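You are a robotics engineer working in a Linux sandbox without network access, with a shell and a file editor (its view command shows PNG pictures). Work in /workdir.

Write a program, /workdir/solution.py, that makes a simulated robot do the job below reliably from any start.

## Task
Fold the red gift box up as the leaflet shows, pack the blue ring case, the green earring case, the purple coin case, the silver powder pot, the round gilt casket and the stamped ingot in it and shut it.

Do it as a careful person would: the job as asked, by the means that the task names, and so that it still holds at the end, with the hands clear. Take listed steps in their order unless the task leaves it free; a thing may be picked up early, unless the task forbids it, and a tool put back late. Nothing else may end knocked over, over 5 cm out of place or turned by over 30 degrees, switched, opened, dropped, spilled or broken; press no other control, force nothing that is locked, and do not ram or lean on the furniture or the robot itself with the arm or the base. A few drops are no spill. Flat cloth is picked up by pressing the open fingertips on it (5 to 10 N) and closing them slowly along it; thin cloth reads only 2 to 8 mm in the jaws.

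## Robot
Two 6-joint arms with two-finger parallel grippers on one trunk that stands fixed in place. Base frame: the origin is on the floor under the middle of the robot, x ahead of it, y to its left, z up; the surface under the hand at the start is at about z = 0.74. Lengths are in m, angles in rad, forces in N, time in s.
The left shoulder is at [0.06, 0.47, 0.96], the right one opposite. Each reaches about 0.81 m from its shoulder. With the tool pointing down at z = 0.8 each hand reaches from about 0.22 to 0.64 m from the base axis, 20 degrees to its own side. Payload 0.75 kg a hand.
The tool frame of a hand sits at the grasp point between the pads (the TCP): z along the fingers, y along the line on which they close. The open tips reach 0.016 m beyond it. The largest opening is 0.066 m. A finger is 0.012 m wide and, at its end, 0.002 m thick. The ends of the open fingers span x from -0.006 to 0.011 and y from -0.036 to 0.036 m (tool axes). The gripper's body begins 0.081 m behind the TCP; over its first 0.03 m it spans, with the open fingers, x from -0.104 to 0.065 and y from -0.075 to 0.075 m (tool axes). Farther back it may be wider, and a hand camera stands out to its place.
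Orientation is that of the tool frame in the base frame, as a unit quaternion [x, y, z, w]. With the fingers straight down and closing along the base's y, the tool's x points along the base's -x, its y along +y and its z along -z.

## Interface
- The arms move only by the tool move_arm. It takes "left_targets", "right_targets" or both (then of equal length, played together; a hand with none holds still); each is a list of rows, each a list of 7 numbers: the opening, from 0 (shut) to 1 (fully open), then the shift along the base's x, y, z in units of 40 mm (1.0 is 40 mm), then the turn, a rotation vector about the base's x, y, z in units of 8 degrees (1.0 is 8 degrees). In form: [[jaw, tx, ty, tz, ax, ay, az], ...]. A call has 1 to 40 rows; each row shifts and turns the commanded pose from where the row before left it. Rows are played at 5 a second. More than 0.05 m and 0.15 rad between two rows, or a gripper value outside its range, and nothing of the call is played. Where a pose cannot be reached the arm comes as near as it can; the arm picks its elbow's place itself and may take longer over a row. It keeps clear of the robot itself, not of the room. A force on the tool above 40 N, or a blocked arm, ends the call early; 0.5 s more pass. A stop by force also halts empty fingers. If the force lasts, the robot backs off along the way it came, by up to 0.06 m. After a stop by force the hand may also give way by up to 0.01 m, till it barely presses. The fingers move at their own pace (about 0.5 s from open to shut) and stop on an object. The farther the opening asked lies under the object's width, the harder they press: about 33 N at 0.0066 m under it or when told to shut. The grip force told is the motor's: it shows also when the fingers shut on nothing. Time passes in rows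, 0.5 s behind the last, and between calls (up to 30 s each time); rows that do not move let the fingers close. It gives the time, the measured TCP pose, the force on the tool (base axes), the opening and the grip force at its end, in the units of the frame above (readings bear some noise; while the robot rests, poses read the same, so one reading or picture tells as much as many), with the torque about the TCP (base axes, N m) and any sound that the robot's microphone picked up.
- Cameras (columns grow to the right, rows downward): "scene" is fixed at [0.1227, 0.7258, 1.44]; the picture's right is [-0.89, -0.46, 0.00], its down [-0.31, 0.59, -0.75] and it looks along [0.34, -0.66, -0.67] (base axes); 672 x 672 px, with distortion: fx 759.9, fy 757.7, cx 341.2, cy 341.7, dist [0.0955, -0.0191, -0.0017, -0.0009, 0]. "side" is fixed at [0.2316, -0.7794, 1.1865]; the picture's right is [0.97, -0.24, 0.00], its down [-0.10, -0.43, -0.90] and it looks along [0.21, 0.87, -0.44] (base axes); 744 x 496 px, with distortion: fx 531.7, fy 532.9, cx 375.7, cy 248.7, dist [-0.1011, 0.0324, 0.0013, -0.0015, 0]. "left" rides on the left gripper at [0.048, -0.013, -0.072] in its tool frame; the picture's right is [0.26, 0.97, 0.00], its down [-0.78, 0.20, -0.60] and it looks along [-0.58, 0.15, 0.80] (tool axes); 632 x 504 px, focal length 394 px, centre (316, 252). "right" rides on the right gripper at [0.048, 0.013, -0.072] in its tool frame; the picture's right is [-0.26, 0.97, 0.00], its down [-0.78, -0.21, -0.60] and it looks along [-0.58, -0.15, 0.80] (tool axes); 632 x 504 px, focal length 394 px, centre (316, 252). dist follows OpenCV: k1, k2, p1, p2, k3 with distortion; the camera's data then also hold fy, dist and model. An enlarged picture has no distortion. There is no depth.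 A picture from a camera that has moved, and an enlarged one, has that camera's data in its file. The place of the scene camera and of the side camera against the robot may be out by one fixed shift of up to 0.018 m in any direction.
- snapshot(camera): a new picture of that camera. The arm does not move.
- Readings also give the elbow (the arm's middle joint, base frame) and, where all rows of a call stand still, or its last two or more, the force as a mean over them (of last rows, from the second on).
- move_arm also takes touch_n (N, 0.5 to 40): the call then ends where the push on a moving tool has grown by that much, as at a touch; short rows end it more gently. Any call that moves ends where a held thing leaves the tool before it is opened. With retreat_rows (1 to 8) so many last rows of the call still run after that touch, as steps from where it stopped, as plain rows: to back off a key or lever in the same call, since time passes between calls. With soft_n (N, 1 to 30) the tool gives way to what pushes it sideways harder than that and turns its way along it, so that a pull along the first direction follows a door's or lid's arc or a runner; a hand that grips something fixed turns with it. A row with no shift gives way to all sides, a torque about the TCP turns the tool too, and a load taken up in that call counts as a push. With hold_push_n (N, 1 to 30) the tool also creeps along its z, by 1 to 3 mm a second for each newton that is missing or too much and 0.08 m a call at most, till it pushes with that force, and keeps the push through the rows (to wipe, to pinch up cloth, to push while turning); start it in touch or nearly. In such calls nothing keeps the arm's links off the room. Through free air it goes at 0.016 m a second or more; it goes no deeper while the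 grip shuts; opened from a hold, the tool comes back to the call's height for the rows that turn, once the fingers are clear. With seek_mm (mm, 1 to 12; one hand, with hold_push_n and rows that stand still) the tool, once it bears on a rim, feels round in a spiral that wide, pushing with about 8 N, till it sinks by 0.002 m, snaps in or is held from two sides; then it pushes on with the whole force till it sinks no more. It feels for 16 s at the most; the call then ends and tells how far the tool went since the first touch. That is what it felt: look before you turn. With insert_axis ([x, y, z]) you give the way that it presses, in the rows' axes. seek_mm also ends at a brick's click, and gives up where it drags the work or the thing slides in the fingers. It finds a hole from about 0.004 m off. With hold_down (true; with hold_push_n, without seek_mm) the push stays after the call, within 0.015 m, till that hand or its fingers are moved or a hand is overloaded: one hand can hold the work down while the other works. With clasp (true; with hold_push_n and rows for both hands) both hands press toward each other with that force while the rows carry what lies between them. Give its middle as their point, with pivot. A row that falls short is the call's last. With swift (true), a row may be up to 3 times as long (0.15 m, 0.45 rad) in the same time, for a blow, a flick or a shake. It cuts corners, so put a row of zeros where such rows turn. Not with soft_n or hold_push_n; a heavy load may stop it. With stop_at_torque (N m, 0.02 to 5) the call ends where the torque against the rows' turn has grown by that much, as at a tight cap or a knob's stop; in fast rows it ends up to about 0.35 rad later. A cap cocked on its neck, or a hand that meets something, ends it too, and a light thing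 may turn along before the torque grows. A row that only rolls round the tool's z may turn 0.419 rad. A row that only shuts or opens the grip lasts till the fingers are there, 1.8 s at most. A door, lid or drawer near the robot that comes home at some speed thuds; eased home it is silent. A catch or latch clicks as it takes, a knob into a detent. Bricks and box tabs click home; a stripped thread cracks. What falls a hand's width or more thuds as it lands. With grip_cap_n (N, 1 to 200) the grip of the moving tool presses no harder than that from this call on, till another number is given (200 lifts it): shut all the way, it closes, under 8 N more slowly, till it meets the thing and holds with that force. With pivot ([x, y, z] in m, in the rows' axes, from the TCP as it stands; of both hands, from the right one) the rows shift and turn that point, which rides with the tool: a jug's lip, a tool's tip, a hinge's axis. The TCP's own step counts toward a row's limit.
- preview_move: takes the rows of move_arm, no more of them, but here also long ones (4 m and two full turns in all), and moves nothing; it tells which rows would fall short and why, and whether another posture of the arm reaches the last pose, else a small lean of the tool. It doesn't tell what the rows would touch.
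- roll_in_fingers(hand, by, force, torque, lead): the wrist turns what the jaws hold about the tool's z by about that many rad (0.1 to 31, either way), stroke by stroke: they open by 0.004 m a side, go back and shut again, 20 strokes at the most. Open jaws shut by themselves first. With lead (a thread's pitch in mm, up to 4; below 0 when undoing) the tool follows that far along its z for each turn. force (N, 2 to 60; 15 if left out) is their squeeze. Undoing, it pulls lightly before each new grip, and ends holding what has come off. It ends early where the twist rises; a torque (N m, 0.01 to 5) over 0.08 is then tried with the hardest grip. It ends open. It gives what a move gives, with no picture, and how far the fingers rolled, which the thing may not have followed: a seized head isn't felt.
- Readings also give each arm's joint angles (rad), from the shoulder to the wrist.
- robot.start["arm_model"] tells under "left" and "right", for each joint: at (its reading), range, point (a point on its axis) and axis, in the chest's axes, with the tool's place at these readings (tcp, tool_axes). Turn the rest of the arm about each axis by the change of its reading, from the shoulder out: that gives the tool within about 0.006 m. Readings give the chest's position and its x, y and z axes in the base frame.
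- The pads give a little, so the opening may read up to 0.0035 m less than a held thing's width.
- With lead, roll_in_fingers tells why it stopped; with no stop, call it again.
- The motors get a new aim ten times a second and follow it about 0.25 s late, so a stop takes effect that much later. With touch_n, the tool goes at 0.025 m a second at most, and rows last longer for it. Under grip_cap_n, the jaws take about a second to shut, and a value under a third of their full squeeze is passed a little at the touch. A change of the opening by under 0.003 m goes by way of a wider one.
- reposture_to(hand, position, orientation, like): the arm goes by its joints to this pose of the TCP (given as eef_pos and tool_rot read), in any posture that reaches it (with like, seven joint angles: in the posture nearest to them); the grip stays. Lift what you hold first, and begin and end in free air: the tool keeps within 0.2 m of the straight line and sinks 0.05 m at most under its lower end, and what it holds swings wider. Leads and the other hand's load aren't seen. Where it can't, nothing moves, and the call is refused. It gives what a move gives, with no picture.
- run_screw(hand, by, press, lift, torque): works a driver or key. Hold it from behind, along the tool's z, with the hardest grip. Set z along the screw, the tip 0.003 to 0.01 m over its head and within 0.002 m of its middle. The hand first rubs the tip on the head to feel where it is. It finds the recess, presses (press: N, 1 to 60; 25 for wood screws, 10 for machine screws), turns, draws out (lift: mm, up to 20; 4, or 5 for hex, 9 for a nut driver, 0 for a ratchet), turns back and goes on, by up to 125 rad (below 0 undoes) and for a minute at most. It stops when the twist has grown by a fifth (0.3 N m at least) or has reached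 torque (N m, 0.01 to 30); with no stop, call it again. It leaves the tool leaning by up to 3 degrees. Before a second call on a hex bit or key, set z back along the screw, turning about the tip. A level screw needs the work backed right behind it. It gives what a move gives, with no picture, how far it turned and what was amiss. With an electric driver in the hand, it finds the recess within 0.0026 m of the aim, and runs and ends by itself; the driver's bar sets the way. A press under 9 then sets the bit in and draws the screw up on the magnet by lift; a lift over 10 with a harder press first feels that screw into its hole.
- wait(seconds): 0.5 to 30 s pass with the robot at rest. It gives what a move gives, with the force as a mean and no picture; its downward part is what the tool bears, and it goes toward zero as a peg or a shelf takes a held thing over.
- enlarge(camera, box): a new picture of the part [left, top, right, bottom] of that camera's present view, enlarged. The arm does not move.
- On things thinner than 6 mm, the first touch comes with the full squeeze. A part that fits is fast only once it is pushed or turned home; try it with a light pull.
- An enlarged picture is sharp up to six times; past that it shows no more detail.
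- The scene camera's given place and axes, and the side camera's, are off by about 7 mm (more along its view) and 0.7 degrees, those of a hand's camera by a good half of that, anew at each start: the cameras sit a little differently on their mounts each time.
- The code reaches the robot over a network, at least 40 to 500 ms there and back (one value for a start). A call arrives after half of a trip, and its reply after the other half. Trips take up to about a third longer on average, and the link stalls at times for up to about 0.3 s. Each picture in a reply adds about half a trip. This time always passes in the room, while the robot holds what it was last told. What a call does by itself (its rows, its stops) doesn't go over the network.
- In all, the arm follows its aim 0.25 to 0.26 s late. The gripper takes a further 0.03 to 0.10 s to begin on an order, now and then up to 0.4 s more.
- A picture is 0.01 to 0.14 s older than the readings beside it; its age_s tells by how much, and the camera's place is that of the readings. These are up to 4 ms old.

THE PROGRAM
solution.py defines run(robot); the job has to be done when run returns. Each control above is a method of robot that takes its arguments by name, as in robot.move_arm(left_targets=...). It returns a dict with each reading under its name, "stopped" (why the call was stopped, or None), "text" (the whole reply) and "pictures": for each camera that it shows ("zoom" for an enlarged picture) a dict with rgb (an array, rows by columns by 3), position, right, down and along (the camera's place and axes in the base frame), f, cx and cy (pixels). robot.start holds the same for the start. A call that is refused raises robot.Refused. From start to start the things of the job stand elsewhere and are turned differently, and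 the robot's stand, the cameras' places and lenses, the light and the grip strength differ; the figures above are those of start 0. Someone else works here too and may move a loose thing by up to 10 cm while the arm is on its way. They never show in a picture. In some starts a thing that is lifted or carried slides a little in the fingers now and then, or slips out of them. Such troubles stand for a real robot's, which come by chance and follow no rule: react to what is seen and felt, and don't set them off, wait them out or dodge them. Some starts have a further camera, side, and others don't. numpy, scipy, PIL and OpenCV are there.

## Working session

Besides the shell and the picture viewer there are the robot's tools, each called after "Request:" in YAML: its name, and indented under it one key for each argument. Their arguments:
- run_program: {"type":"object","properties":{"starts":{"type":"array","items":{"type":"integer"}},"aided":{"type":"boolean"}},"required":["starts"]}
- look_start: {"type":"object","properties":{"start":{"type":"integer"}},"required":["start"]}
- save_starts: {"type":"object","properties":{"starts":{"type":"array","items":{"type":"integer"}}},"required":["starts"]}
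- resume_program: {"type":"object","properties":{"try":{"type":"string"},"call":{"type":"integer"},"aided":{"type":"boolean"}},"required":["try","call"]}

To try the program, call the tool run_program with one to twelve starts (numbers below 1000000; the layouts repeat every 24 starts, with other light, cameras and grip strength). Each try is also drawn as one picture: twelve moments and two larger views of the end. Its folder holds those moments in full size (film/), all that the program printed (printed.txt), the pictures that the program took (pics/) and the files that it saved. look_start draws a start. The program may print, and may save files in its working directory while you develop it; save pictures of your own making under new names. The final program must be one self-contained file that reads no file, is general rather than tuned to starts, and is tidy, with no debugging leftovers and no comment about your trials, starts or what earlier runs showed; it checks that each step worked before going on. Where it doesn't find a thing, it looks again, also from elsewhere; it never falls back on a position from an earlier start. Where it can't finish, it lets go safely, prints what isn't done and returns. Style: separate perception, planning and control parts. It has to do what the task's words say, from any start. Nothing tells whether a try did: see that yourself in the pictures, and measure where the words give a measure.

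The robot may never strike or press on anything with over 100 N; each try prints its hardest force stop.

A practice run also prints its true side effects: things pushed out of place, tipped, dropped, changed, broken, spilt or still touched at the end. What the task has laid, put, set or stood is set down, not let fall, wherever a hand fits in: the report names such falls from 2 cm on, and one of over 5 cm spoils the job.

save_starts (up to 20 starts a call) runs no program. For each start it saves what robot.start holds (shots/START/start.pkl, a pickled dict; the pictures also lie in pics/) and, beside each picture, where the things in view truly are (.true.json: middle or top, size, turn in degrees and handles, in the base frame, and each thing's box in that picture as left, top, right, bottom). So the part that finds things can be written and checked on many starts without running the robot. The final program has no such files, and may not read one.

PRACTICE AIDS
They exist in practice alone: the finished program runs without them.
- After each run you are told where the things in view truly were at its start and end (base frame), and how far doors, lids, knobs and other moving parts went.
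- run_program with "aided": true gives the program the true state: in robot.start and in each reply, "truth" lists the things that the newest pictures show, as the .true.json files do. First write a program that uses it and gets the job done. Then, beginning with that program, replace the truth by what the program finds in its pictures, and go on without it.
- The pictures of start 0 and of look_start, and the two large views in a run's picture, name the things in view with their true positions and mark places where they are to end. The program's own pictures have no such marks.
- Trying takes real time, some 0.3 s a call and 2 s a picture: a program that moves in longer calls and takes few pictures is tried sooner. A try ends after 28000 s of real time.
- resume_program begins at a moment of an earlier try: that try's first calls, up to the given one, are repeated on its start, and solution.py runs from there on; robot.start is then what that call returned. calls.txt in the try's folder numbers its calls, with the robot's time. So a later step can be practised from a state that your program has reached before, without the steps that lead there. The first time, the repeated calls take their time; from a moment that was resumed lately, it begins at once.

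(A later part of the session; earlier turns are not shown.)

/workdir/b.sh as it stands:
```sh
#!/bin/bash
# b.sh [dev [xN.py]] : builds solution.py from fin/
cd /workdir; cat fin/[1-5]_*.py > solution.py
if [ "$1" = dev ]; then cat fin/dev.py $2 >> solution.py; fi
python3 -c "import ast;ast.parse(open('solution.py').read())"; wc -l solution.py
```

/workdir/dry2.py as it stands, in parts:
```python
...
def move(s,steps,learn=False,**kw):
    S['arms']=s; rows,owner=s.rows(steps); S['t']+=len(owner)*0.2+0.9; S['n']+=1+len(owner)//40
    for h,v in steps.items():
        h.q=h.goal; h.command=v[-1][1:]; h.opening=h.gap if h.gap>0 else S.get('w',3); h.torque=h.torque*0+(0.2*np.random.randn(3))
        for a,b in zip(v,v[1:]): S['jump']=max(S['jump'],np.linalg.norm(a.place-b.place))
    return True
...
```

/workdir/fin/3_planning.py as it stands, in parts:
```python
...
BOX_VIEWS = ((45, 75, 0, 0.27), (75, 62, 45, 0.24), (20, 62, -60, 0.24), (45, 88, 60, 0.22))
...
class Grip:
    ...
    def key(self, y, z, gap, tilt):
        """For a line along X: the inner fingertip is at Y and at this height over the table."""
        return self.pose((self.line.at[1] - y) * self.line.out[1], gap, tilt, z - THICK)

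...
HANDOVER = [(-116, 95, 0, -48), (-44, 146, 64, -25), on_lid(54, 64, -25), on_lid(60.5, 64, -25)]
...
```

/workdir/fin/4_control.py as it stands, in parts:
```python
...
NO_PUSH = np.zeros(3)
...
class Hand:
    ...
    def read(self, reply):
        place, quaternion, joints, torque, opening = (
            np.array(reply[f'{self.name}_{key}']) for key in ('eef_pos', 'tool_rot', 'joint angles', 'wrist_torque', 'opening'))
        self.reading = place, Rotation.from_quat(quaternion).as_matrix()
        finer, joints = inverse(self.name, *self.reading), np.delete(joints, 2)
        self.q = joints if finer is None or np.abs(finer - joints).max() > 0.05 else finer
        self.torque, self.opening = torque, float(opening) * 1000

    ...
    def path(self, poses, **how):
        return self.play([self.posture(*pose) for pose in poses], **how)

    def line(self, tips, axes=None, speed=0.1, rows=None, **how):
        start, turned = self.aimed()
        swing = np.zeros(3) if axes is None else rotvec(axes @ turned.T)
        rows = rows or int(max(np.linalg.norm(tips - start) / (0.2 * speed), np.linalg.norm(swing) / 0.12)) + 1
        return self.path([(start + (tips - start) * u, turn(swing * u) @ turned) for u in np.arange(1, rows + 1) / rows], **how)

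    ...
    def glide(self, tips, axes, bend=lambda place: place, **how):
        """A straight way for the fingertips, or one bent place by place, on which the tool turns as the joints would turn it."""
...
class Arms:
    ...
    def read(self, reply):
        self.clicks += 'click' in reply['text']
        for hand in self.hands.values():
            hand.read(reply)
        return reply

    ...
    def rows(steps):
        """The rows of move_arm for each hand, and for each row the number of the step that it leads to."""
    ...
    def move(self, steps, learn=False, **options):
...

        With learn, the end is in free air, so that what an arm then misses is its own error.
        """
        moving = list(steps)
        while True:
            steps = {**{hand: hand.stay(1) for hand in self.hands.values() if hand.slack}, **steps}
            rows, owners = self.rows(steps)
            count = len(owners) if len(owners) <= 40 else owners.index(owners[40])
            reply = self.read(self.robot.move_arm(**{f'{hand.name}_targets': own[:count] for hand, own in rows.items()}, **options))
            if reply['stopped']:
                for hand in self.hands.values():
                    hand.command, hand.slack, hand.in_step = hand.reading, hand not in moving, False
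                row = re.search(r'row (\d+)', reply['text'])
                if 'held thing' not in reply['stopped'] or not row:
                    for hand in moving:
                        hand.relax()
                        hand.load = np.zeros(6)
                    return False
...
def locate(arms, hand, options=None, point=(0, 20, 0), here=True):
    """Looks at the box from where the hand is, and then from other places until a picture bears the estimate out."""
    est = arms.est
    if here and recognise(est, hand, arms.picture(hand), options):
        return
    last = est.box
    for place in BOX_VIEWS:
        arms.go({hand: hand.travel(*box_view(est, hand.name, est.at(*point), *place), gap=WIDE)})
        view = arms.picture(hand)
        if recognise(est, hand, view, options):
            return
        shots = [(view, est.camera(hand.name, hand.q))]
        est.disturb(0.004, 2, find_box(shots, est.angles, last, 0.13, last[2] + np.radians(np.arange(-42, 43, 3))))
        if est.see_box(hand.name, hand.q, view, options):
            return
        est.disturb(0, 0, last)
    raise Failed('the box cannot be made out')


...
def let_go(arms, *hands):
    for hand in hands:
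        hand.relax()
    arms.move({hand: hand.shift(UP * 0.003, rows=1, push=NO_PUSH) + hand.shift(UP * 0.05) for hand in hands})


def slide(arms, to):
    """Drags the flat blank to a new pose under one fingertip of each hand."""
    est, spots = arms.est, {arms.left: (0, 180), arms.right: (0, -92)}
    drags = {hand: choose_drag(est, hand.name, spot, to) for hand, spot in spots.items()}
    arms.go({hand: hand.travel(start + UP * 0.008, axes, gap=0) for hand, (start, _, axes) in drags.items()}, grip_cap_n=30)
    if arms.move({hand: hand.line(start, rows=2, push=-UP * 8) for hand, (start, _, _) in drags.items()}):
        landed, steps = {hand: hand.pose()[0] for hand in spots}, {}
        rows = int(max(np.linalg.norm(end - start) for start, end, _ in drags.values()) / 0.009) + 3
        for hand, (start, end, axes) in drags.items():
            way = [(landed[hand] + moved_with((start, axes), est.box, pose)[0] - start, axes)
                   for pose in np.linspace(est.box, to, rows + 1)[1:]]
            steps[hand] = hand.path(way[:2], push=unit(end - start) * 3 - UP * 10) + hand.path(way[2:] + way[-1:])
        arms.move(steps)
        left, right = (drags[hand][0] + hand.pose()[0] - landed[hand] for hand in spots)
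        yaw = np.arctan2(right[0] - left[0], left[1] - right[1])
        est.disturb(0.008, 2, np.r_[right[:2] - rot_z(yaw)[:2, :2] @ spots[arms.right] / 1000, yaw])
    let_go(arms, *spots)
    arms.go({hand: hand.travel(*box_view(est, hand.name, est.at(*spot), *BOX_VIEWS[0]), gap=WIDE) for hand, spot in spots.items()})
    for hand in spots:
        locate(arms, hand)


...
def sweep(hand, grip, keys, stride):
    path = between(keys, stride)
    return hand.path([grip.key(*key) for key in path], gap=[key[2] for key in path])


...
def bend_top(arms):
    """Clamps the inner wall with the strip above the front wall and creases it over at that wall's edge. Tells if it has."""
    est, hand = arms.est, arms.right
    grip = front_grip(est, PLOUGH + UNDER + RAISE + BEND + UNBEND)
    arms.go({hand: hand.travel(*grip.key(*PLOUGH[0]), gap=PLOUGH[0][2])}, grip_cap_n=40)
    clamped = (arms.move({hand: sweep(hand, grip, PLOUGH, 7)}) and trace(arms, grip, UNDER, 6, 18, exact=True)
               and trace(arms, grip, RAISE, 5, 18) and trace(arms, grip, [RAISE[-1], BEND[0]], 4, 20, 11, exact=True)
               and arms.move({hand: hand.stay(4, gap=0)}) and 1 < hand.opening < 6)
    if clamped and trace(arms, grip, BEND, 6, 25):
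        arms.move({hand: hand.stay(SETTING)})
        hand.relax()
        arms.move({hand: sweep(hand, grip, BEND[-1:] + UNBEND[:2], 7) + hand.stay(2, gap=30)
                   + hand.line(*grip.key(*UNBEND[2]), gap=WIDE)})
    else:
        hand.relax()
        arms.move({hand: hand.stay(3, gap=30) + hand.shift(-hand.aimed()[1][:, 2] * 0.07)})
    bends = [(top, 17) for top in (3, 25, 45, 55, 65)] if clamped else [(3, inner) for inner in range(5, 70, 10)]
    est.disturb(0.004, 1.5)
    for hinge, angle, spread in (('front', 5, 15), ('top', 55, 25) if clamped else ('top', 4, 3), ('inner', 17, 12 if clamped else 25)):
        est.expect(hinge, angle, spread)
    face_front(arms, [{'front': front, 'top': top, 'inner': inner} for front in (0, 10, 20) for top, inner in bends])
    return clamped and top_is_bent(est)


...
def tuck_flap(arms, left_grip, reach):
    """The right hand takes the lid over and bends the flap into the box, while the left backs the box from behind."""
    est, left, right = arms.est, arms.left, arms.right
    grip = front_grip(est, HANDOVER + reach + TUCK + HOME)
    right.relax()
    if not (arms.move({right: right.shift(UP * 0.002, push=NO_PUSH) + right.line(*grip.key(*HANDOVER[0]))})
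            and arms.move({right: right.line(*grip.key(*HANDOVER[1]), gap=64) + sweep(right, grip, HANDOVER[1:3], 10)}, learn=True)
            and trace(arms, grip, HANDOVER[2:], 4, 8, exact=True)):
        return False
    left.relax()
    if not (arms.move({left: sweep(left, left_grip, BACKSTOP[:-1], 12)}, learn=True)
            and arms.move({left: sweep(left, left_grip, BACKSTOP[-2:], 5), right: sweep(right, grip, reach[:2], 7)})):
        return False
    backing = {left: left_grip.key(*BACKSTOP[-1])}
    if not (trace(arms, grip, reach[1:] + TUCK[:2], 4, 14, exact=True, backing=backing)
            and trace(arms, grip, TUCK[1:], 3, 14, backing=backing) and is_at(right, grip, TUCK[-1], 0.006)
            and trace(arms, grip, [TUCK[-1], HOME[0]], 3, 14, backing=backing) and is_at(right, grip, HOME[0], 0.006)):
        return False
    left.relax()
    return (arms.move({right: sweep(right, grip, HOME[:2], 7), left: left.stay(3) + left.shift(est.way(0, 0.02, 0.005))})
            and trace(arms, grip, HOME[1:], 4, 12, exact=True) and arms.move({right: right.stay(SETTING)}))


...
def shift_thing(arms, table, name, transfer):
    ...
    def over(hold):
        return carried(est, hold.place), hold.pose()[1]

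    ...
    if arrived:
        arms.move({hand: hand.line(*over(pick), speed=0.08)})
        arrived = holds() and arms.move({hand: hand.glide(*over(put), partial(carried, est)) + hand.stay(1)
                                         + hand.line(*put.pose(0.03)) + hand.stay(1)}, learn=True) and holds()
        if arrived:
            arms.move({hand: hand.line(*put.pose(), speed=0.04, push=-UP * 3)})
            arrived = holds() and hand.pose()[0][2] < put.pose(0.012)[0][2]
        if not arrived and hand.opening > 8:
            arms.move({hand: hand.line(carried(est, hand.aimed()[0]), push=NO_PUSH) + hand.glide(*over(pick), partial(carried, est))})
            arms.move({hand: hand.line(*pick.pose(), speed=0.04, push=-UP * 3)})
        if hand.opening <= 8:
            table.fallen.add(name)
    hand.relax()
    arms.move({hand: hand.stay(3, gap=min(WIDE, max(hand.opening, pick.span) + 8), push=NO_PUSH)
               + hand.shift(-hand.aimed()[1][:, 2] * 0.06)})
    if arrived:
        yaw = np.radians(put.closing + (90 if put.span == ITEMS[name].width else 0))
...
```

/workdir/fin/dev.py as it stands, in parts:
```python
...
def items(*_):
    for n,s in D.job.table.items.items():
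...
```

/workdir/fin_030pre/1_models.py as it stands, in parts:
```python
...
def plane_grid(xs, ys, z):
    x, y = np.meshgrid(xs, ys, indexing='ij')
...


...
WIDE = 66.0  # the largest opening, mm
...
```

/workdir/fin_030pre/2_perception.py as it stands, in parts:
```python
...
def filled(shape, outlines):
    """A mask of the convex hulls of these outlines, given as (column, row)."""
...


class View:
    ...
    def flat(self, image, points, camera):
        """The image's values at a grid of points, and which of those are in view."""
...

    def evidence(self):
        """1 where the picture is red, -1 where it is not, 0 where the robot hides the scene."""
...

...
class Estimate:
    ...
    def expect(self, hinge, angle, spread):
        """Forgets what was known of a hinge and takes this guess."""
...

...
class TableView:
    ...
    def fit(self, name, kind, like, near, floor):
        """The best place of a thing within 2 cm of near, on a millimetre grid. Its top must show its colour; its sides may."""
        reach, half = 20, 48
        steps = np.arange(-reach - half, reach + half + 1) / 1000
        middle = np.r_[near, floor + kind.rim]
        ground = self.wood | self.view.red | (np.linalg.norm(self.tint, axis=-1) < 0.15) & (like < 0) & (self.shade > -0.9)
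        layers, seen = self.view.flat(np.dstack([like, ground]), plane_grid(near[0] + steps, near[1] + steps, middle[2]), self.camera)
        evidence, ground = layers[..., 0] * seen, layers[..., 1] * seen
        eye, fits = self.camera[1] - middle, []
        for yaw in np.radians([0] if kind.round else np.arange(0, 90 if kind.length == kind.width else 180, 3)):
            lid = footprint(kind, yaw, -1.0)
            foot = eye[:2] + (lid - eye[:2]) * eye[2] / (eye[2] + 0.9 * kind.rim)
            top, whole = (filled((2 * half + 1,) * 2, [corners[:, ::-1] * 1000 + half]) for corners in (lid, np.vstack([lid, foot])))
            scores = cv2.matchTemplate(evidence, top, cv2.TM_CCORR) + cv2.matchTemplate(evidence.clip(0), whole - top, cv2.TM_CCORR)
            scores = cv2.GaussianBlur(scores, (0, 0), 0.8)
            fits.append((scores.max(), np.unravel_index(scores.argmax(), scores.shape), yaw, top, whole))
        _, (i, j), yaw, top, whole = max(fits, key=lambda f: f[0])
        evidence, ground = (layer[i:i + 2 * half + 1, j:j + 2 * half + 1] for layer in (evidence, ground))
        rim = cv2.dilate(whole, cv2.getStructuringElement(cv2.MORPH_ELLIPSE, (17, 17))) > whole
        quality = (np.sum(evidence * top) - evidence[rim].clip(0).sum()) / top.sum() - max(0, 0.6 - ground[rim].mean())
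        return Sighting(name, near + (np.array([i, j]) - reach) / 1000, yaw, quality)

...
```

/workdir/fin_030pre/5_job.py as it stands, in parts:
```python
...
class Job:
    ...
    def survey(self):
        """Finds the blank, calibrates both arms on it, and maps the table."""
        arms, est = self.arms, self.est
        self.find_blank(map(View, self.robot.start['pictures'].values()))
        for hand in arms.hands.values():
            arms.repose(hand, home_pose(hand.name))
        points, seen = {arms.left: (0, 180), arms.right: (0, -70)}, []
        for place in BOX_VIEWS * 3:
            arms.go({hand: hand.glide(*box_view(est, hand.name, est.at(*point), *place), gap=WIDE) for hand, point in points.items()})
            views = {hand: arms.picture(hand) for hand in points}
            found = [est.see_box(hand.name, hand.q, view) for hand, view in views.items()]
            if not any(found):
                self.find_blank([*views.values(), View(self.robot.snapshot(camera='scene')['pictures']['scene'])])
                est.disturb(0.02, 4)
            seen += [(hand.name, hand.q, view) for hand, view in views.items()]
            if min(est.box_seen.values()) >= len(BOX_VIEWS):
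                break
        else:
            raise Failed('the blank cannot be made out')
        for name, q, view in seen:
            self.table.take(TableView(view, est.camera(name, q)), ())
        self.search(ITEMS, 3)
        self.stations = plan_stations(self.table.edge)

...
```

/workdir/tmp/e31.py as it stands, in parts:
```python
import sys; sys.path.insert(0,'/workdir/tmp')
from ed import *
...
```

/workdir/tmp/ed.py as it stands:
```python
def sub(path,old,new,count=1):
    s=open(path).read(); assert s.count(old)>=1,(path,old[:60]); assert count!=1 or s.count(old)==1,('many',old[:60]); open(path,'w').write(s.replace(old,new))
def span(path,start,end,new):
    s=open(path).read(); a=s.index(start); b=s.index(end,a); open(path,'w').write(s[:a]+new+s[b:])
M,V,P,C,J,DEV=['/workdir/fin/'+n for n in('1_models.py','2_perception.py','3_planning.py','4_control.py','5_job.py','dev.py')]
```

```bash
cd /workdir; cat > tmp/e32.py <<'EOF'
import sys; sys.path.insert(0,'/workdir/tmp')
from ed import *
sub(V,"""        layers, seen = self.view.flat(np.dstack([like, ground]), plane_grid(near[0] + steps, near[1] + steps, middle[2]), self.camera)
""","""        grid = plane_grid(near[0] + steps, near[1] + steps, middle[2])
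        layers, seen = self.view.flat(np.dstack([like, ground]), grid, self.camera)
""")
sub(V,"""            top, whole = (filled((2 * half + 1,) * 2, [corners[:, ::-1] * 1000 + half]) for corners in (lid, np.vstack([lid, foot])))
            scores = cv2.matchTemplate(evidence, top, cv2.TM_CCORR) + cv2.matchTemplate(evidence.clip(0), whole - top, cv2.TM_CCORR)
            scores = cv2.GaussianBlur(scores, (0, 0), 0.8)
""","""            top, whole = (filled((2 * half + 1,) * 2, [corners[:, ::-1] * 1000 + half])
                          for corners in (lid, np.vstack([lid, foot])))
            sides = cv2.matchTemplate(evidence.clip(0), whole - top, cv2.TM_CCORR)
            scores = cv2.GaussianBlur(cv2.matchTemplate(evidence, top, cv2.TM_CCORR) + sides, (0, 0), 0.8)
""")
sub(C,"""            reply = self.read(self.robot.move_arm(**{f'{hand.name}_targets': own[:count] for hand, own in rows.items()}, **options))
""","""            targets = {f'{hand.name}_targets': own[:count] for hand, own in rows.items()}
            reply = self.read(self.robot.move_arm(**targets, **options))
""")
sub(C,"""*BOX_VIEWS[0]), gap=WIDE) for hand, spot in spots.items()})""","""*BOX_VIEWS[0]), gap=WIDE)
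             for hand, spot in spots.items()})""")
sub(C,"""    for hinge, angle, spread in (('front', 5, 15), ('top', 55, 25) if clamped else ('top', 4, 3), ('inner', 17, 12 if clamped else 25)):
        est.expect(hinge, angle, spread)
""","""    est.expect('front', 5, 15)
    est.expect('top', *((55, 25) if clamped else (4, 3)))
    est.expect('inner', 17, 12 if clamped else 25)
""")
sub(C,"""            and arms.move({right: right.line(*grip.key(*HANDOVER[1]), gap=64) + sweep(right, grip, HANDOVER[1:3], 10)}, learn=True)
""","""            and arms.move({right: right.line(*grip.key(*HANDOVER[1]), gap=64) + sweep(right, grip, HANDOVER[1:3], 10)},
                          learn=True)
""")
sub(C,"""push=NO_PUSH) + hand.glide(*over(pick), partial(carried, est))})""","""push=NO_PUSH)
                       + hand.glide(*over(pick), partial(carried, est))})""")
sub(J,"""*place), gap=WIDE) for hand, point in points.items()})""","""*place), gap=WIDE)
                     for hand, point in points.items()})""")
EOF
python3 tmp/e32.py; awk 'length>130{print FILENAME":"FNR": "$0}' fin/[1-5]_*.py; ls runs/028_start21 | grep -v "^ov_"; grep -l "arrived False" runs/02[0-9]_*/log.txt | head -20; ./b.sh dev
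```

```text
calls.txt
film
film.png
log.txt
looks.pkl
pics
pics.pkl
printed.txt
solution.py
runs/024_start14/log.txt
runs/024_start5/log.txt
runs/025_start12/log.txt
runs/025_start23/log.txt
runs/025_start6/log.txt
runs/026_start14/log.txt
runs/026_start17/log.txt
runs/026_start21/log.txt
runs/026_start8/log.txt
runs/027_start28/log.txt
runs/027_start31/log.txt
runs/028_start32/log.txt
runs/028_start35/log.txt
runs/028_start39/log.txt
2466 solution.py
```

```bash
cd /workdir; for f in runs/027_start28 runs/027_start31 runs/028_start32 runs/028_start35 runs/028_start39 runs/026_start14 runs/026_start17 runs/026_start8; do echo "## $f"; grep -n -B7 "arrived False" $f/log.txt | sed -e 's/ s[+-]=.*//; s/| .*//' | cut -c1-150 | grep -v "look" | tail -7; done
```

```text
## runs/027_start28
16-   item silver powder pot [0.377 0.288] 0 q0.96 err[-2 -2] yaw-54
17-   edge 0.279
18-== clear  t=71
19-== shift_thing blue ring case left [0.495 0.229 0.740] c54 l0 g66.0 -> [0.550 0.340 0.740] c60 true[0.497 0.233 0.750] yaw-35.0 t=76
20-#28 shift_thing:2107 l at[128 325 5] e[-0.4 -1.1 -0.6] F[-8 7 2] o0.0 
21-#29 shift_thing:2120 l at[130 322 64] e[2.3 -2.7 -1.7] F[0 0 -6] o46.4 
22:   arrived False [0.541 0.285 0.750]
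## runs/027_start31
411-== shift_thing silver powder pot left [0.538 0.376 0.740] c75 l0 g66.0 -> [0.358 0.010 0.743] c0 true[0.541 0.375 0.750] yaw177.0 t=1202
412-#513 shift_thing:2107 l at[130 392 5] e[-1.4 0.9 -0.8] F[-3 0 5] o37.8 
413-#514 shift_thing:2109 l at[130 392 33] e[-1.4 0.3 -2.9] F[-0 1 -6] o37.8 
414-#516   TEXT stopped in row 1 (left hand): the held thing left the tool; the commanded pose is now the measured one
415-#517 shift_thing:2112 l at[-50 26 22] e[-0.4 0.5 12.8] F[-7 11 12] o0.0 
416-#518 shift_thing:2120 l at[-47 25 87] e[3.7 -1.9 5.7] F[1 -1 -6] o48.1 
417:   arrived False [0.341 0.007 0.753]
## runs/028_start32
25-== shift_thing stamped ingot right [0.531 -0.181 0.740] c435 l0 g66.0 -> [0.350 -0.340 0.740] c120 true[0.528 -0.183 0.748] yaw-16.0 t=97
26-#36 shift_thing:2148 r at[-46 -276 3] e[-0.3 -0.7 -2.6] F[-5 0 2] o23.4 
27-#37 shift_thing:2150 r at[-47 -276 29] e[-0.8 -1.0 -6.8] F[1 1 -8] o23.4 
28-#38   TEXT stopped in row 11 (right hand): the held thing left the tool; the commanded pose is now the measured one
29-#39 shift_thing:2151 r at[-270 -341 40] e[7.6 0.2 3.6] F[8 0 -5] o0.0 
30-#40 shift_thing:2162 r at[-268 -342 101] e[3.1 -0.5 1.4] F[-1 0 -7] o32.3 
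31:   arrived False [0.461 -0.247 0.748]
## runs/028_start35
36-#48 shift_thing:2154 r at[52 -348 5] e[-1.9 -1.1 -0.6] F[1 0 6] o23.5 
37-#49 shift_thing:2162 r at[53 -349 65] e[1.4 -0.4 0.0] F[1 -0 -6] o31.6 
38-   arrived True [0.539 -0.311 0.748]
39-== shift_thing green earring case left [0.450 0.376 0.740] c147 l0 g66.0 -> [0.450 0.460 0.740] c90 true[0.443 0.379 0.749] yaw57.0 t=128
40-#54 shift_thing:2148 l at[-27 342 4] e[-1.4 0.2 -2.3] F[-4 2 2] o0.2 
41-#55 shift_thing:2162 l at[-24 341 62] e[2.6 -0.0 -2.1] F[1 -1 -7] o40.0 
42:   arrived False [0.447 0.466 0.749]
## runs/028_start39
16-   item stamped ingot [0.427 -0.292] 93 q0.95 err[-3 2] yaw-88
17-   edge 0.281
18-== clear  t=68
19-== shift_thing blue ring case left [0.404 0.311 0.740] c33 l0 g66.0 -> [0.400 0.410 0.740] c90 true[0.408 0.312 0.750] yaw-145.0 t=71
20-#28 shift_thing:2148 l at[1 366 4] e[-0.9 -0.4 -1.6] F[1 0 4] o0.0 
21-#29 shift_thing:2162 l at[2 365 63] e[1.5 -1.6 -1.9] F[-0 1 -8] o46.0 
22:   arrived False [0.400 0.395 0.750]
## runs/026_start14
28-#40 shift_thing:2086 r at[114 -258 6] e[0.0 0.2 -0.4] F[2 -0 8] o23.5 
29-#41 shift_thing:2093 r at[116 -258 66] e[1.3 0.5 0.1] F[-0 1 -6] o31.6 
30-   arrived True [0.520 -0.304 0.748]
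31-== shift_thing green earring case left [0.348 0.315 0.740] c108 l0 g66.0 -> [0.350 0.410 0.740] c90 true[0.351 0.311 0.749] yaw17.0 t=99
32-#46 shift_thing:2081 l at[-162 319 5] e[-0.5 1.2 -0.8] F[-4 2 2] o0.0 
33-#47 shift_thing:2093 l at[-157 318 66] e[4.5 -0.7 0.5] F[2 1 -7] o40.0 
34:   arrived False [0.402 0.389 0.749]
## runs/026_start17
460-== shift_thing stamped ingot right [0.475 -0.413 0.740] c96 l0 g66.0 -> [0.412 -0.032 0.743] c180 true[0.481 -0.408 0.748] yaw6.0 t=1219
461-#573 shift_thing:2081 r at[64 -401 5] e[0.7 0.2 -0.8] F[-2 -1 2] o23.7 
462-#574 shift_thing:2083 r at[65 -401 64] e[1.3 0.3 -2.1] F[0 -0 -8] o23.7 
463-#575   TEXT stopped in row 10 (right hand): the held thing left the tool; the commanded pose is now the measured one
464-#576 shift_thing:2084 r at[1 -11 87] e[1.0 8.7 18.4] F[-12 -14 0] o0.0 
465-#577 shift_thing:2093 r at[3 -12 148] e[3.1 2.1 0.3] F[1 2 -5] o32.1 
466:   arrived False [0.473 -0.328 0.752]
## runs/026_start8
22-#31 shift_thing:2086 r at[-207 -376 4] e[-1.2 -1.2 -2.1] F[1 -0 4] o34.9 
23-#32 shift_thing:2093 r at[-208 -378 65] e[-1.0 -1.4 1.4] F[-0 -0 -6] o45.0 
24-   arrived True [0.426 -0.343 0.750]
25-== shift_thing stamped ingot right [0.532 -0.182 0.740] c435 l0 g66.0 -> [0.350 -0.340 0.740] c120 true[0.523 -0.184 0.748] yaw-16.0 t=90
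26-#36 shift_thing:2081 r at[-46 -277 4] e[-0.3 -1.1 -2.0] F[-4 0 1] o0.0 
27-#37 shift_thing:2093 r at[-45 -277 63] e[1.5 -0.2 -1.4] F[1 0 -7] o32.0 
28:   arrived False [0.431 -0.198 0.748]
```

```bash
cd /workdir; ./b.sh; cp -r fin fin_031; cp solution.py sol_031.py; grep -n "truth\|open(\|log(" solution.py | grep -v "np.log" | head
```

```text
2365 solution.py
```

Request:
run_program:
  starts: [40,41,42,43,44,45,46,47,48,49,50,51]

```text
start 40: the program ran to its end; ended at 1548 s after 640 calls; force stops 0; side effects: none; picture: runs/031_start40/film.png
truly, at the start (base frame, m): red gift box middle [0.433, -0.053, 0.741], turned 17.0 degrees; blue ring case middle [0.522, 0.227, 0.75], turned -105.0 degrees; red gift box inside top [0.432, -0.051, 0.743], turned 17.0 degrees; green earring case middle [0.627, 0.277, 0.749], turned 16.0 degrees; purple coin case middle [0.571, -0.37, 0.748], turned -93.0 degrees; silver powder pot middle [0.357, 0.406, 0.75], turned -13.0 degrees; round gilt casket middle [0.404, -0.293, 0.75], turned 93.0 degrees; stamped ingot middle [0.558, -0.293, 0.748], turned -19.0 degrees; red gift box left front ear middle [0.345, -0.178, 0.741], turned to -0.0 degrees (shut 90.0, open 0.0); red gift box wall top middle [0.467, -0.167, 0.741], turned to -0.0 degrees (shut 90.0, open 0.0); red gift box inner wall middle [0.475, -0.193, 0.741], turned to -0.0 degrees (shut 90.0, open 0.0); red gift box front wall middle [0.46, -0.142, 0.741], turned to -0.0 degrees (shut 90.0, open 0.0); red gift box left side middle [0.318, -0.087, 0.741], turned to 0.0 degrees (shut 90.0, open 0.0); red gift box lid middle [0.381, 0.12, 0.741], turned to -0.0 degrees (shut 90.0, open 0.0); red gift box left lid wing middle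 [0.275, 0.091, 0.741], turned to 0.0 degrees (shut 90.0, open 0.0); red gift box back wall middle [0.406, 0.036, 0.741], turned to -0.0 degrees (shut 90.0, open 0.0)
truly, at the end (base frame, m): red gift box middle [0.409, -0.018, 0.741], turned 0.0 degrees; blue ring case middle [0.459, 0.011, 0.753], turned -179.0 degrees; red gift box inside top [0.409, -0.017, 0.743], turned 0.0 degrees; green earring case middle [0.41, 0.017, 0.752], turned -88.0 degrees; purple coin case middle [0.459, -0.045, 0.751], turned 0.0 degrees; silver powder pot middle [0.355, 0.011, 0.753], turned -88.0 degrees; round gilt casket middle [0.362, -0.043, 0.753], turned 153.0 degrees; stamped ingot middle [0.41, -0.04, 0.751], turned 90.0 degrees; red gift box wall top middle [0.41, -0.084, 0.789], turned to 83.2 degrees (shut 90.0, open 0.0); red gift box left front ear middle [0.342, -0.085, 0.765], turned to 89.6 degrees (shut 90.0, open 0.0); red gift box front wall middle [0.41, -0.088, 0.765], turned to 89.4 degrees (shut 90.0, open 0.0); red gift box inner wall middle [0.41, -0.081, 0.766], turned to 95.9 degrees (shut 90.0, open 0.0); red gift box lid flap middle [0.41, -0.076, 0.767], turned to 85.9 degrees (shut 90.0, open 0.0); red gift box right front ear middle [0.477, -0.084, 0.765], turned to 89.6 degrees (shut 90.0, open 0.0); red gift box left back ear middle [0.338, 0.047, 0.765], turned to 89.6 degrees (shut 90.0, open 0.0); red gift box back wall middle [0.409, 0.052, 0.765], turned to 87.4 degrees (shut 90.0, open 0.0)
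truly, parts that move: red gift box left front ear turns from 90 (shut) to 0 (open) degrees: -0 at the start, -32.4 to 156.8 on the way, 89.6 at the end; red gift box wall top turns from 90 (shut) to 0 (open) degrees: -0 at the start, -0.1 to 114.3 on the way, 83.2 at the end; red gift box inner wall turns from 90 (shut) to 0 (open) degrees: -0 at the start, -0 to 110 on the way, 95.9 at the end; red gift box front wall turns from 90 (shut) to 0 (open) degrees: -0 at the start, -3.2 to 90.7 on the way, 89.4 at the end; red gift box left side turns from 90 (shut) to 0 (open) degrees: 0 at the start, 0 to 149.8 on the way, 89.4 at the end; red gift box lid turns from 90 (shut) to 0 (open) degrees: -0 at the start, -0.3 to 93.7 on the way, 93.7 at the end; red gift box left lid wing turns from 90 (shut) to 0 (open) degrees: 0 at the start, 0 to 161.5 on the way, 92.3 at the end; red gift box back wall turns from 90 (shut) to 0 (open) degrees: -0 at the start, -2.2 to 90.5 on the way, 87.4 at the end
The box is folded, packed and shut.

start 41: the program ran to its end; ended at 1263 s after 606 calls; force stops 0; side effects: none; picture: runs/031_start41/film.png
truly, at the start (base frame, m): red gift box middle [0.425, -0.102, 0.741], turned -8.0 degrees; blue ring case middle [0.431, 0.284, 0.75], turned 10.0 degrees; red gift box inside top [0.425, -0.1, 0.743], turned -8.0 degrees; green earring case middle [0.482, 0.399, 0.749], turned 10.0 degrees; purple coin case middle [0.339, -0.318, 0.748], turned -168.0 degrees; silver powder pot middle [0.527, 0.249, 0.75], turned -57.0 degrees; round gilt casket middle [0.405, -0.377, 0.75], turned 22.0 degrees; stamped ingot middle [0.481, -0.408, 0.748], turned 6.0 degrees; red gift box front wall middle [0.412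, -0.194, 0.741], turned to -0.0 degrees (shut 90.0, open 0.0); red gift box wall top middle [0.408, -0.22, 0.741], turned to -0.0 degrees (shut 90.0, open 0.0); red gift box inner wall middle [0.404, -0.247, 0.741], turned to -0.0 degrees (shut 90.0, open 0.0); red gift box left lid wing middle [0.343, 0.095, 0.741], turned to 0.0 degrees (shut 90.0, open 0.0); red gift box right front ear middle [0.53, -0.214, 0.741], turned to -0.0 degrees (shut 90.0, open 0.0); red gift box left back ear middle [0.32, 0.007, 0.741], turned to 0.0 degrees (shut 90.0, open 0.0); red gift box left front ear middle [0.293, -0.178, 0.741], turned to -0.0 degrees (shut 90.0, open 0.0); red gift box lid middle [0.452, 0.076, 0.741], turned to -0.0 degrees (shut 90.0, open 0.0)
truly, at the end (base frame, m): red gift box middle [0.408, -0.019, 0.741], turned -1.0 degrees; blue ring case middle [0.456, 0.007, 0.753], turned -92.0 degrees; red gift box inside top [0.408, -0.017, 0.743], turned -1.0 degrees; green earring case middle [0.407, 0.015, 0.752], turned -91.0 degrees; purple coin case middle [0.456, -0.041, 0.751], turned -92.0 degrees; silver powder pot middle [0.357, 0.011, 0.753], turned -115.0 degrees; round gilt casket middle [0.357, -0.041, 0.753], turned 96.0 degrees; stamped ingot middle [0.408, -0.038, 0.751], turned 89.0 degrees; red gift box wall top middle [0.407, -0.085, 0.789], turned to 83.9 degrees (shut 90.0, open 0.0); red gift box left front ear middle [0.339, -0.084, 0.765], turned to 89.6 degrees (shut 90.0, open 0.0); red gift box front wall middle [0.407, -0.088, 0.765], turned to 89.4 degrees (shut 90.0, open 0.0); red gift box inner wall middle [0.407, -0.081, 0.766], turned to 95.2 degrees (shut 90.0, open 0.0); red gift box lid flap middle [0.407, -0.076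, 0.771], turned to 87.4 degrees (shut 90.0, open 0.0); red gift box right front ear middle [0.474, -0.086, 0.765], turned to 89.6 degrees (shut 90.0, open 0.0); red gift box left back ear middle [0.339, 0.048, 0.765], turned to 89.4 degrees (shut 90.0, open 0.0); red gift box back wall middle [0.409, 0.051, 0.765], turned to 87.3 degrees (shut 90.0, open 0.0)
truly, parts that move: red gift box front wall turns from 90 (shut) to 0 (open) degrees: -0 at the start, -1.8 to 90.9 on the way, 89.4 at the end; red gift box wall top turns from 90 (shut) to 0 (open) degrees: -0 at the start, -0.3 to 108.5 on the way, 83.9 at the end; red gift box inner wall turns from 90 (shut) to 0 (open) degrees: -0 at the start, -0 to 110.1 on the way, 95.2 at the end; red gift box left lid wing turns from 90 (shut) to 0 (open) degrees: 0 at the start, 0 to 161.1 on the way, 92.1 at the end; red gift box right front ear turns from 90 (shut) to 0 (open) degrees: -0 at the start, -34.5 to 154.7 on the way, 89.6 at the end; red gift box left back ear turns from 90 (shut) to 0 (open) degrees: 0 at the start, -28.1 to 157.1 on the way, 89.4 at the end; red gift box left front ear turns from 90 (shut) to 0 (open) degrees: -0 at the start, -27.9 to 157.1 on the way, 89.6 at the end; red gift box lid turns from 90 (shut) to 0 (open) degrees: -0 at the start, -0.3 to 92.2 on the way, 92.2 at the end
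The box is folded, packed and shut.

start 42: the program ran to its end; ended at 1502 s after 648 calls; force stops 0; side effects: none; picture: runs/031_start42/film.png
truly, at the start (base frame, m): red gift box middle [0.467, -0.01, 0.741], turned 10.0 degrees; blue ring case middle [0.455, 0.425, 0.75], turned 11.0 degrees; red gift box inside top [0.466, -0.008, 0.743], turned 10.0 degrees; green earring case middle [0.65, 0.311, 0.749], turned -122.0 degrees; purple coin case middle [0.362, -0.252, 0.748], turned -5.0 degrees; silver powder pot middle [0.438, 0.342, 0.75], turned 126.0 degrees; round gilt casket middle [0.55, -0.301, 0.75], turned 54.0 degrees; stamped ingot middle [0.416, -0.344, 0.748], turned -119.0 degrees; red gift box left lid wing middle [0.327, 0.152, 0.741], turned to 0.0 degrees (shut 90.0, open 0.0); red gift box left front ear middle [0.365, -0.124, 0.741], turned to -0.0 degrees (shut 90.0, open 0.0); red gift box left back ear middle [0.333, 0.061, 0.741], turned to 0.0 degrees (shut 90.0, open 0.0); red gift box lid middle [0.436, 0.168, 0.741], turned to -0.0 degrees (shut 90.0, open 0.0); red gift box left side middle [0.348, -0.03, 0.741], turned to 0.0 degrees (shut 90.0, open 0.0); red gift box lid flap middle [0.421, 0.25, 0.741], turned to 0.0 degrees (shut 90.0, open 0.0); red gift box back wall middle [0.451, 0.082, 0.741], turned to -0.0 degrees (shut 90.0, open 0.0); red gift box wall top middle [0.487, -0.128, 0.741], turned to -0.0 degrees (shut 90.0, open 0.0)
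truly, at the end (base frame, m): red gift box middle [0.414, -0.017, 0.741], turned -1.0 degrees; blue ring case middle [0.465, 0.009, 0.753], turned -91.0 degrees; red gift box inside top [0.414, -0.016, 0.743], turned -1.0 degrees; green earring case middle [0.415, 0.016, 0.752], turned 89.0 degrees; purple coin case middle [0.464, -0.044, 0.751], turned 88.0 degrees; silver powder pot middle [0.362, 0.011, 0.753], turned 64.0 degrees; round gilt casket middle [0.364, -0.041, 0.753], turned 128.0 degrees; stamped ingot middle [0.412, -0.035, 0.751], turned -91.0 degrees; red gift box wall top middle [0.413, -0.083, 0.789], turned to 82.8 degrees (shut 90.0, open 0.0); red gift box left front ear middle [0.346, -0.082, 0.765], turned to 89.6 degrees (shut 90.0, open 0.0); red gift box front wall middle [0.413, -0.087, 0.765], turned to 89.4 degrees (shut 90.0, open 0.0); wooden cloth tray middle [0.455, -0.605, 0.75], turned 0.0 degrees; red gift box inner wall middle [0.413, -0.08, 0.766], turned to 96.3 degrees (shut 90.0, open 0.0); red gift box lid flap middle [0.413, -0.075, 0.768], turned to 86.5 degrees (shut 90.0, open 0.0); red gift box left back ear middle [0.345, 0.05, 0.765], turned to 89.6 degrees (shut 90.0, open 0.0); red gift box right front ear middle [0.481, -0.084, 0.765], turned to 89.6 degrees (shut 90.0, open 0.0)
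truly, parts that move: red gift box left lid wing turns from 90 (shut) to 0 (open) degrees: 0 at the start, 0 to 157.8 on the way, 90.3 at the end; red gift box left front ear turns from 90 (shut) to 0 (open) degrees: -0 at the start, -38.5 to 157.1 on the way, 89.6 at the end; red gift box left back ear turns from 90 (shut) to 0 (open) degrees: 0 at the start, -38.9 to 156.2 on the way, 89.6 at the end; red gift box lid turns from 90 (shut) to 0 (open) degrees: -0 at the start, -0.3 to 93.1 on the way, 93.1 at the end; red gift box left side turns from 90 (shut) to 0 (open) degrees: 0 at the start, 0 to 151.4 on the way, 89.3 at the end; red gift box lid flap turns from 90 (shut) to 0 (open) degrees: 0 at the start, 0 to 117.4 on the way, 86.5 at the end; red gift box back wall turns from 90 (shut) to 0 (open) degrees: -0 at the start, -2 to 90.5 on the way, 87.4 at the end; red gift box wall top turns from 90 (shut) to 0 (open) degrees: -0 at the start, -0.2 to 108.1 on the way, 82.8 at the end
The box is folded, packed and shut.

start 43: the program ran to its end; ended at 1394 s after 603 calls; force stops 0; side effects: none; picture: runs/031_start43/film.png
truly, at the start (base frame, m): red gift box middle [0.431, -0.095, 0.741], turned 25.0 degrees; blue ring case middle [0.543, 0.297, 0.75], turned 105.0 degrees; red gift box inside top [0.43, -0.094, 0.743], turned 25.0 degrees; green earring case middle [0.526, 0.193, 0.749], turned -147.0 degrees; purple coin case middle [0.687, -0.431, 0.748], turned -123.0 degrees; silver powder pot middle [0.361, 0.364, 0.75], turned 5.0 degrees; round gilt casket middle [0.602, -0.34, 0.75], turned 34.0 degrees; stamped ingot middle [0.455, -0.355, 0.748], turned -148.0 degrees; red gift box lid middle [0.353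, 0.068, 0.741], turned to -0.0 degrees (shut 90.0, open 0.0); red gift box lid flap middle [0.318, 0.143, 0.741], turned to 0.0 degrees (shut 90.0, open 0.0); red gift box left lid wing middle [0.253, 0.024, 0.741], turned to 0.0 degrees (shut 90.0, open 0.0); red gift box back wall middle [0.391, -0.011, 0.741], turned to -0.0 degrees (shut 90.0, open 0.0); red gift box left front ear middle [0.363, -0.232, 0.741], turned to -0.0 degrees (shut 90.0, open 0.0); red gift box right lid wing middle [0.451, 0.117, 0.741], turned to 0.0 degrees (shut 90.0, open 0.0); red gift box wall top middle [0.482, -0.203, 0.741], turned to -0.0 degrees (shut 90.0, open 0.0); red gift box inner wall middle [0.493, -0.227, 0.741], turned to -0.0 degrees (shut 90.0, open 0.0)
truly, at the end (base frame, m): red gift box middle [0.404, -0.003, 0.741], turned 0.0 degrees; blue ring case middle [0.452, 0.024, 0.753], turned 2.0 degrees; red gift box inside top [0.404, -0.001, 0.743], turned 0.0 degrees; green earring case middle [0.404, 0.03, 0.752], turned 91.0 degrees; purple coin case middle [0.453, -0.024, 0.751], turned 0.0 degrees; silver powder pot middle [0.351, 0.019, 0.753], turned -55.0 degrees; round gilt casket middle [0.353, -0.028, 0.753], turned 154.0 degrees; stamped ingot middle [0.404, -0.025, 0.751], turned -90.0 degrees; red gift box wall top middle [0.404, -0.069, 0.789], turned to 83.3 degrees (shut 90.0, open 0.0); red gift box left front ear middle [0.336, -0.069, 0.765], turned to 89.6 degrees (shut 90.0, open 0.0); red gift box front wall middle [0.404, -0.072, 0.765], turned to 89.4 degrees (shut 90.0, open 0.0); red gift box left back ear middle [0.333, 0.063, 0.765], turned to 89.4 degrees (shut 90.0, open 0.0); red gift box inner wall middle [0.404, -0.065,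 0.766], turned to 95.8 degrees (shut 90.0, open 0.0); red gift box lid flap middle [0.404, -0.06, 0.766], turned to 85.6 degrees (shut 90.0, open 0.0); red gift box back wall middle [0.404, 0.067, 0.765], turned to 87.4 degrees (shut 90.0, open 0.0); red gift box right front ear middle [0.471, -0.068, 0.765], turned to 89.6 degrees (shut 90.0, open 0.0)
truly, parts that move: red gift box lid turns from 90 (shut) to 0 (open) degrees: -0 at the start, -0.3 to 94.1 on the way, 94.1 at the end; red gift box lid flap turns from 90 (shut) to 0 (open) degrees: 0 at the start, 0 to 112.3 on the way, 85.6 at the end; red gift box left lid wing turns from 90 (shut) to 0 (open) degrees: 0 at the start, 0 to 156.9 on the way, 90.1 at the end; red gift box back wall turns from 90 (shut) to 0 (open) degrees: -0 at the start, -0.9 to 90.5 on the way, 87.4 at the end; red gift box left front ear turns from 90 (shut) to 0 (open) degrees: -0 at the start, -21 to 156.6 on the way, 89.6 at the end; red gift box right lid wing turns from 90 (shut) to 0 (open) degrees: 0 at the start, 0 to 168.7 on the way, 97.1 at the end; red gift box wall top turns from 90 (shut) to 0 (open) degrees: -0 at the start, -0.3 to 106.7 on the way, 83.3 at the end; red gift box inner wall turns from 90 (shut) to 0 (open) degrees: -0 at the start, -0 to 111.2 on the way, 95.8 at the end
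The box is folded, packed and shut.

start 44: the program ran to its end; ended at 1302 s after 568 calls; force stops 0; side effects: none; picture: runs/031_start44/film.png
truly, at the start (base frame, m): red gift box middle [0.45, -0.073, 0.741], turned -2.0 degrees; blue ring case middle [0.611, 0.303, 0.75], turned 32.0 degrees; red gift box inside top [0.45, -0.072, 0.743], turned -2.0 degrees; green earring case middle [0.445, 0.317, 0.749], turned -61.0 degrees; purple coin case middle [0.368, -0.409, 0.748], turned 10.0 degrees; silver powder pot middle [0.395, 0.393, 0.75], turned -15.0 degrees; round gilt casket middle [0.665, -0.326, 0.75], turned -113.0 degrees; stamped ingot middle [0.497, -0.338, 0.748], turned -84.0 degrees; red gift box left lid wing middle [0.348, 0.114, 0.741], turned to 0.0 degrees (shut 90.0, open 0.0); red gift box left back ear middle [0.334, 0.024, 0.741], turned to 0.0 degrees (shut 90.0, open 0.0); red gift box lid middle [0.458, 0.107, 0.741], turned to -0.0 degrees (shut 90.0, open 0.0); red gift box back wall middle [0.454, 0.019, 0.741], turned to -0.0 degrees (shut 90.0, open 0.0); red gift box left front ear middle [0.327, -0.163, 0.741], turned to -0.0 degrees (shut 90.0, open 0.0); red gift box lid flap middle [0.461, 0.19, 0.741], turned to 0.0 degrees (shut 90.0, open 0.0); red gift box left side middle [0.33, -0.069, 0.741], turned to -0.0 degrees (shut 90.0, open 0.0); red gift box inner wall middle [0.445, -0.219, 0.741], turned to -0.0 degrees (shut 90.0, open 0.0)
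truly, at the end (base frame, m): red gift box middle [0.41, -0.028, 0.741], turned 1.0 degrees; blue ring case middle [0.46, -0.002, 0.753], turned 1.0 degrees; red gift box inside top [0.41, -0.027, 0.743], turned 1.0 degrees; green earring case middle [0.411, 0.002, 0.752], turned -89.0 degrees; purple coin case middle [0.457, -0.052, 0.751], turned 90.0 degrees; round gilt casket middle [0.36, -0.053, 0.753], turned -22.0 degrees; stamped ingot middle [0.411, -0.052, 0.751], turned -89.0 degrees; red gift box wall top middle [0.411, -0.094, 0.789], turned to 82.5 degrees (shut 90.0, open 0.0); red gift box left front ear middle [0.344, -0.095, 0.765], turned to 89.6 degrees (shut 90.0, open 0.0); red gift box front wall middle [0.411, -0.098, 0.765], turned to 89.4 degrees (shut 90.0, open 0.0); red gift box inner wall middle [0.411, -0.091, 0.766], turned to 96.5 degrees (shut 90.0, open 0.0); red gift box lid flap middle [0.411, -0.086, 0.766], turned to 85.8 degrees (shut 90.0, open 0.0); red gift box right front ear middle [0.479, -0.093, 0.765], turned to 89.6 degrees (shut 90.0, open 0.0); red gift box left back ear middle [0.339, 0.036, 0.765], turned to 89.6 degrees (shut 90.0, open 0.0); red gift box back wall middle [0.409, 0.042, 0.765], turned to 87.4 degrees (shut 90.0, open 0.0); red gift box left side middle [0.313, -0.03, 0.765], turned to 89.4 degrees (shut 90.0, open 0.0)
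truly, parts that move: red gift box left lid wing turns from 90 (shut) to 0 (open) degrees: 0 at the start, 0 to 160.6 on the way, 91.8 at the end; red gift box left back ear turns from 90 (shut) to 0 (open) degrees: 0 at the start, -31.4 to 156.7 on the way, 89.6 at the end; red gift box lid turns from 90 (shut) to 0 (open) degrees: -0 at the start, -0.5 to 93.9 on the way, 93.9 at the end; red gift box back wall turns from 90 (shut) to 0 (open) degrees: -0 at the start, -2.3 to 90.5 on the way, 87.4 at the end; red gift box left front ear turns from 90 (shut) to 0 (open) degrees: -0 at the start, -30.9 to 157.3 on the way, 89.6 at the end; red gift box lid flap turns from 90 (shut) to 0 (open) degrees: 0 at the start, 0 to 105.7 on the way, 85.8 at the end; red gift box left side turns from 90 (shut) to 0 (open) degrees: -0 at the start, -0 to 149.5 on the way, 89.4 at the end; red gift box inner wall turns from 90 (shut) to 0 (open) degrees: -0 at the start, -0 to 110.9 on the way, 96.5 at the end
The box is folded, packed and shut.

start 45: the program ran to its end; ended at 1410 s after 665 calls; force stops 0; side effects: none; picture: runs/031_start45/film.png
truly, at the start (base frame, m): red gift box middle [0.431, -0.061, 0.741], turned 13.0 degrees; blue ring case middle [0.557, 0.42, 0.75], turned -50.0 degrees; red gift box inside top [0.43, -0.059, 0.743], turned 13.0 degrees; green earring case middle [0.448, 0.379, 0.749], turned 89.0 degrees; purple coin case middle [0.598, -0.258, 0.748], turned 3.0 degrees; silver powder pot middle [0.364, 0.348, 0.75], turned -38.0 degrees; round gilt casket middle [0.47, -0.443, 0.75], turned 73.0 degrees; stamped ingot middle [0.722, -0.223, 0.748], turned 47.0 degrees; blue work t-shirt middle [0.399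, -0.809, 0.79]; red gift box left lid wing middle [0.282, 0.093, 0.741], turned to 0.0 degrees (shut 90.0, open 0.0); red gift box left back ear middle [0.293, 0.002, 0.741], turned to 0.0 degrees (shut 90.0, open 0.0); red gift box lid middle [0.39, 0.115, 0.741], turned to -0.0 degrees (shut 90.0, open 0.0); red gift box lid flap middle [0.371, 0.196, 0.741], turned to 0.0 degrees (shut 90.0, open 0.0); washing basket middle [0.485, -0.806, 0.77], turned -90.0 degrees; wooden cloth tray middle [0.455, -0.605, 0.75], turned 0.0 degrees; red gift box back wall middle [0.41, 0.03, 0.741], turned to -0.0 degrees (shut 90.0, open 0.0)
truly, at the end (base frame, m): red gift box middle [0.412, -0.02, 0.741], turned 0.0 degrees; blue ring case middle [0.461, 0.006, 0.753], turned 178.0 degrees; red gift box inside top [0.412, -0.018, 0.743], turned 0.0 degrees; green earring case middle [0.412, 0.013, 0.752], turned 90.0 degrees; purple coin case middle [0.461, -0.041, 0.751], turned 90.0 degrees; silver powder pot middle [0.362, 0.006, 0.753], turned -113.0 degrees; round gilt casket middle [0.364, -0.044, 0.753], turned 164.0 degrees; stamped ingot middle [0.413, -0.05, 0.751], turned 90.0 degrees; red gift box wall top middle [0.413, -0.086, 0.789], turned to 84.6 degrees (shut 90.0, open 0.0); red gift box left front ear middle [0.345, -0.086, 0.765], turned to 89.6 degrees (shut 90.0, open 0.0); red gift box front wall middle [0.413, -0.089, 0.765], turned to 89.4 degrees (shut 90.0, open 0.0); red gift box inner wall middle [0.413, -0.082, 0.766], turned to 94.5 degrees (shut 90.0, open 0.0); wooden cloth tray middle [0.455, -0.605, 0.75], turned 0.0 degrees; red gift box lid flap middle [0.413, -0.078, 0.769], turned to 86.7 degrees (shut 90.0, open 0.0); red gift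 box right front ear middle [0.48, -0.086, 0.765], turned to 89.6 degrees (shut 90.0, open 0.0); red gift box left back ear middle [0.342, 0.046, 0.765], turned to 89.5 degrees (shut 90.0, open 0.0)
truly, parts that move: red gift box left lid wing turns from 90 (shut) to 0 (open) degrees: 0 at the start, 0 to 165.5 on the way, 96.6 at the end; red gift box left back ear turns from 90 (shut) to 0 (open) degrees: 0 at the start, -38.4 to 156.6 on the way, 89.5 at the end; red gift box lid turns from 90 (shut) to 0 (open) degrees: -0 at the start, -0.5 to 92.9 on the way, 92.9 at the end; red gift box lid flap turns from 90 (shut) to 0 (open) degrees: 0 at the start, 0 to 115.8 on the way, 86.7 at the end; red gift box back wall turns from 90 (shut) to 0 (open) degrees: -0 at the start, -3.6 to 90.5 on the way, 87.4 at the end; red gift box right lid wing turns from 90 (shut) to 0 (open) degrees: 0 at the start, 0 to 169.4 on the way, 96.7 at the end; red gift box left front ear turns from 90 (shut) to 0 (open) degrees: -0 at the start, -38.5 to 156.8 on the way, 89.6 at the end; red gift box inner wall turns from 90 (shut) to 0 (open) degrees: -0 at the start, -0 to 110.4 on the way, 94.5 at the end
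The box is folded, packed and shut.

start 46: the program ran to its end; ended at 1366 s after 658 calls; force stops 1, the hardest at 40 N; side effects: none; picture: runs/031_start46/film.png
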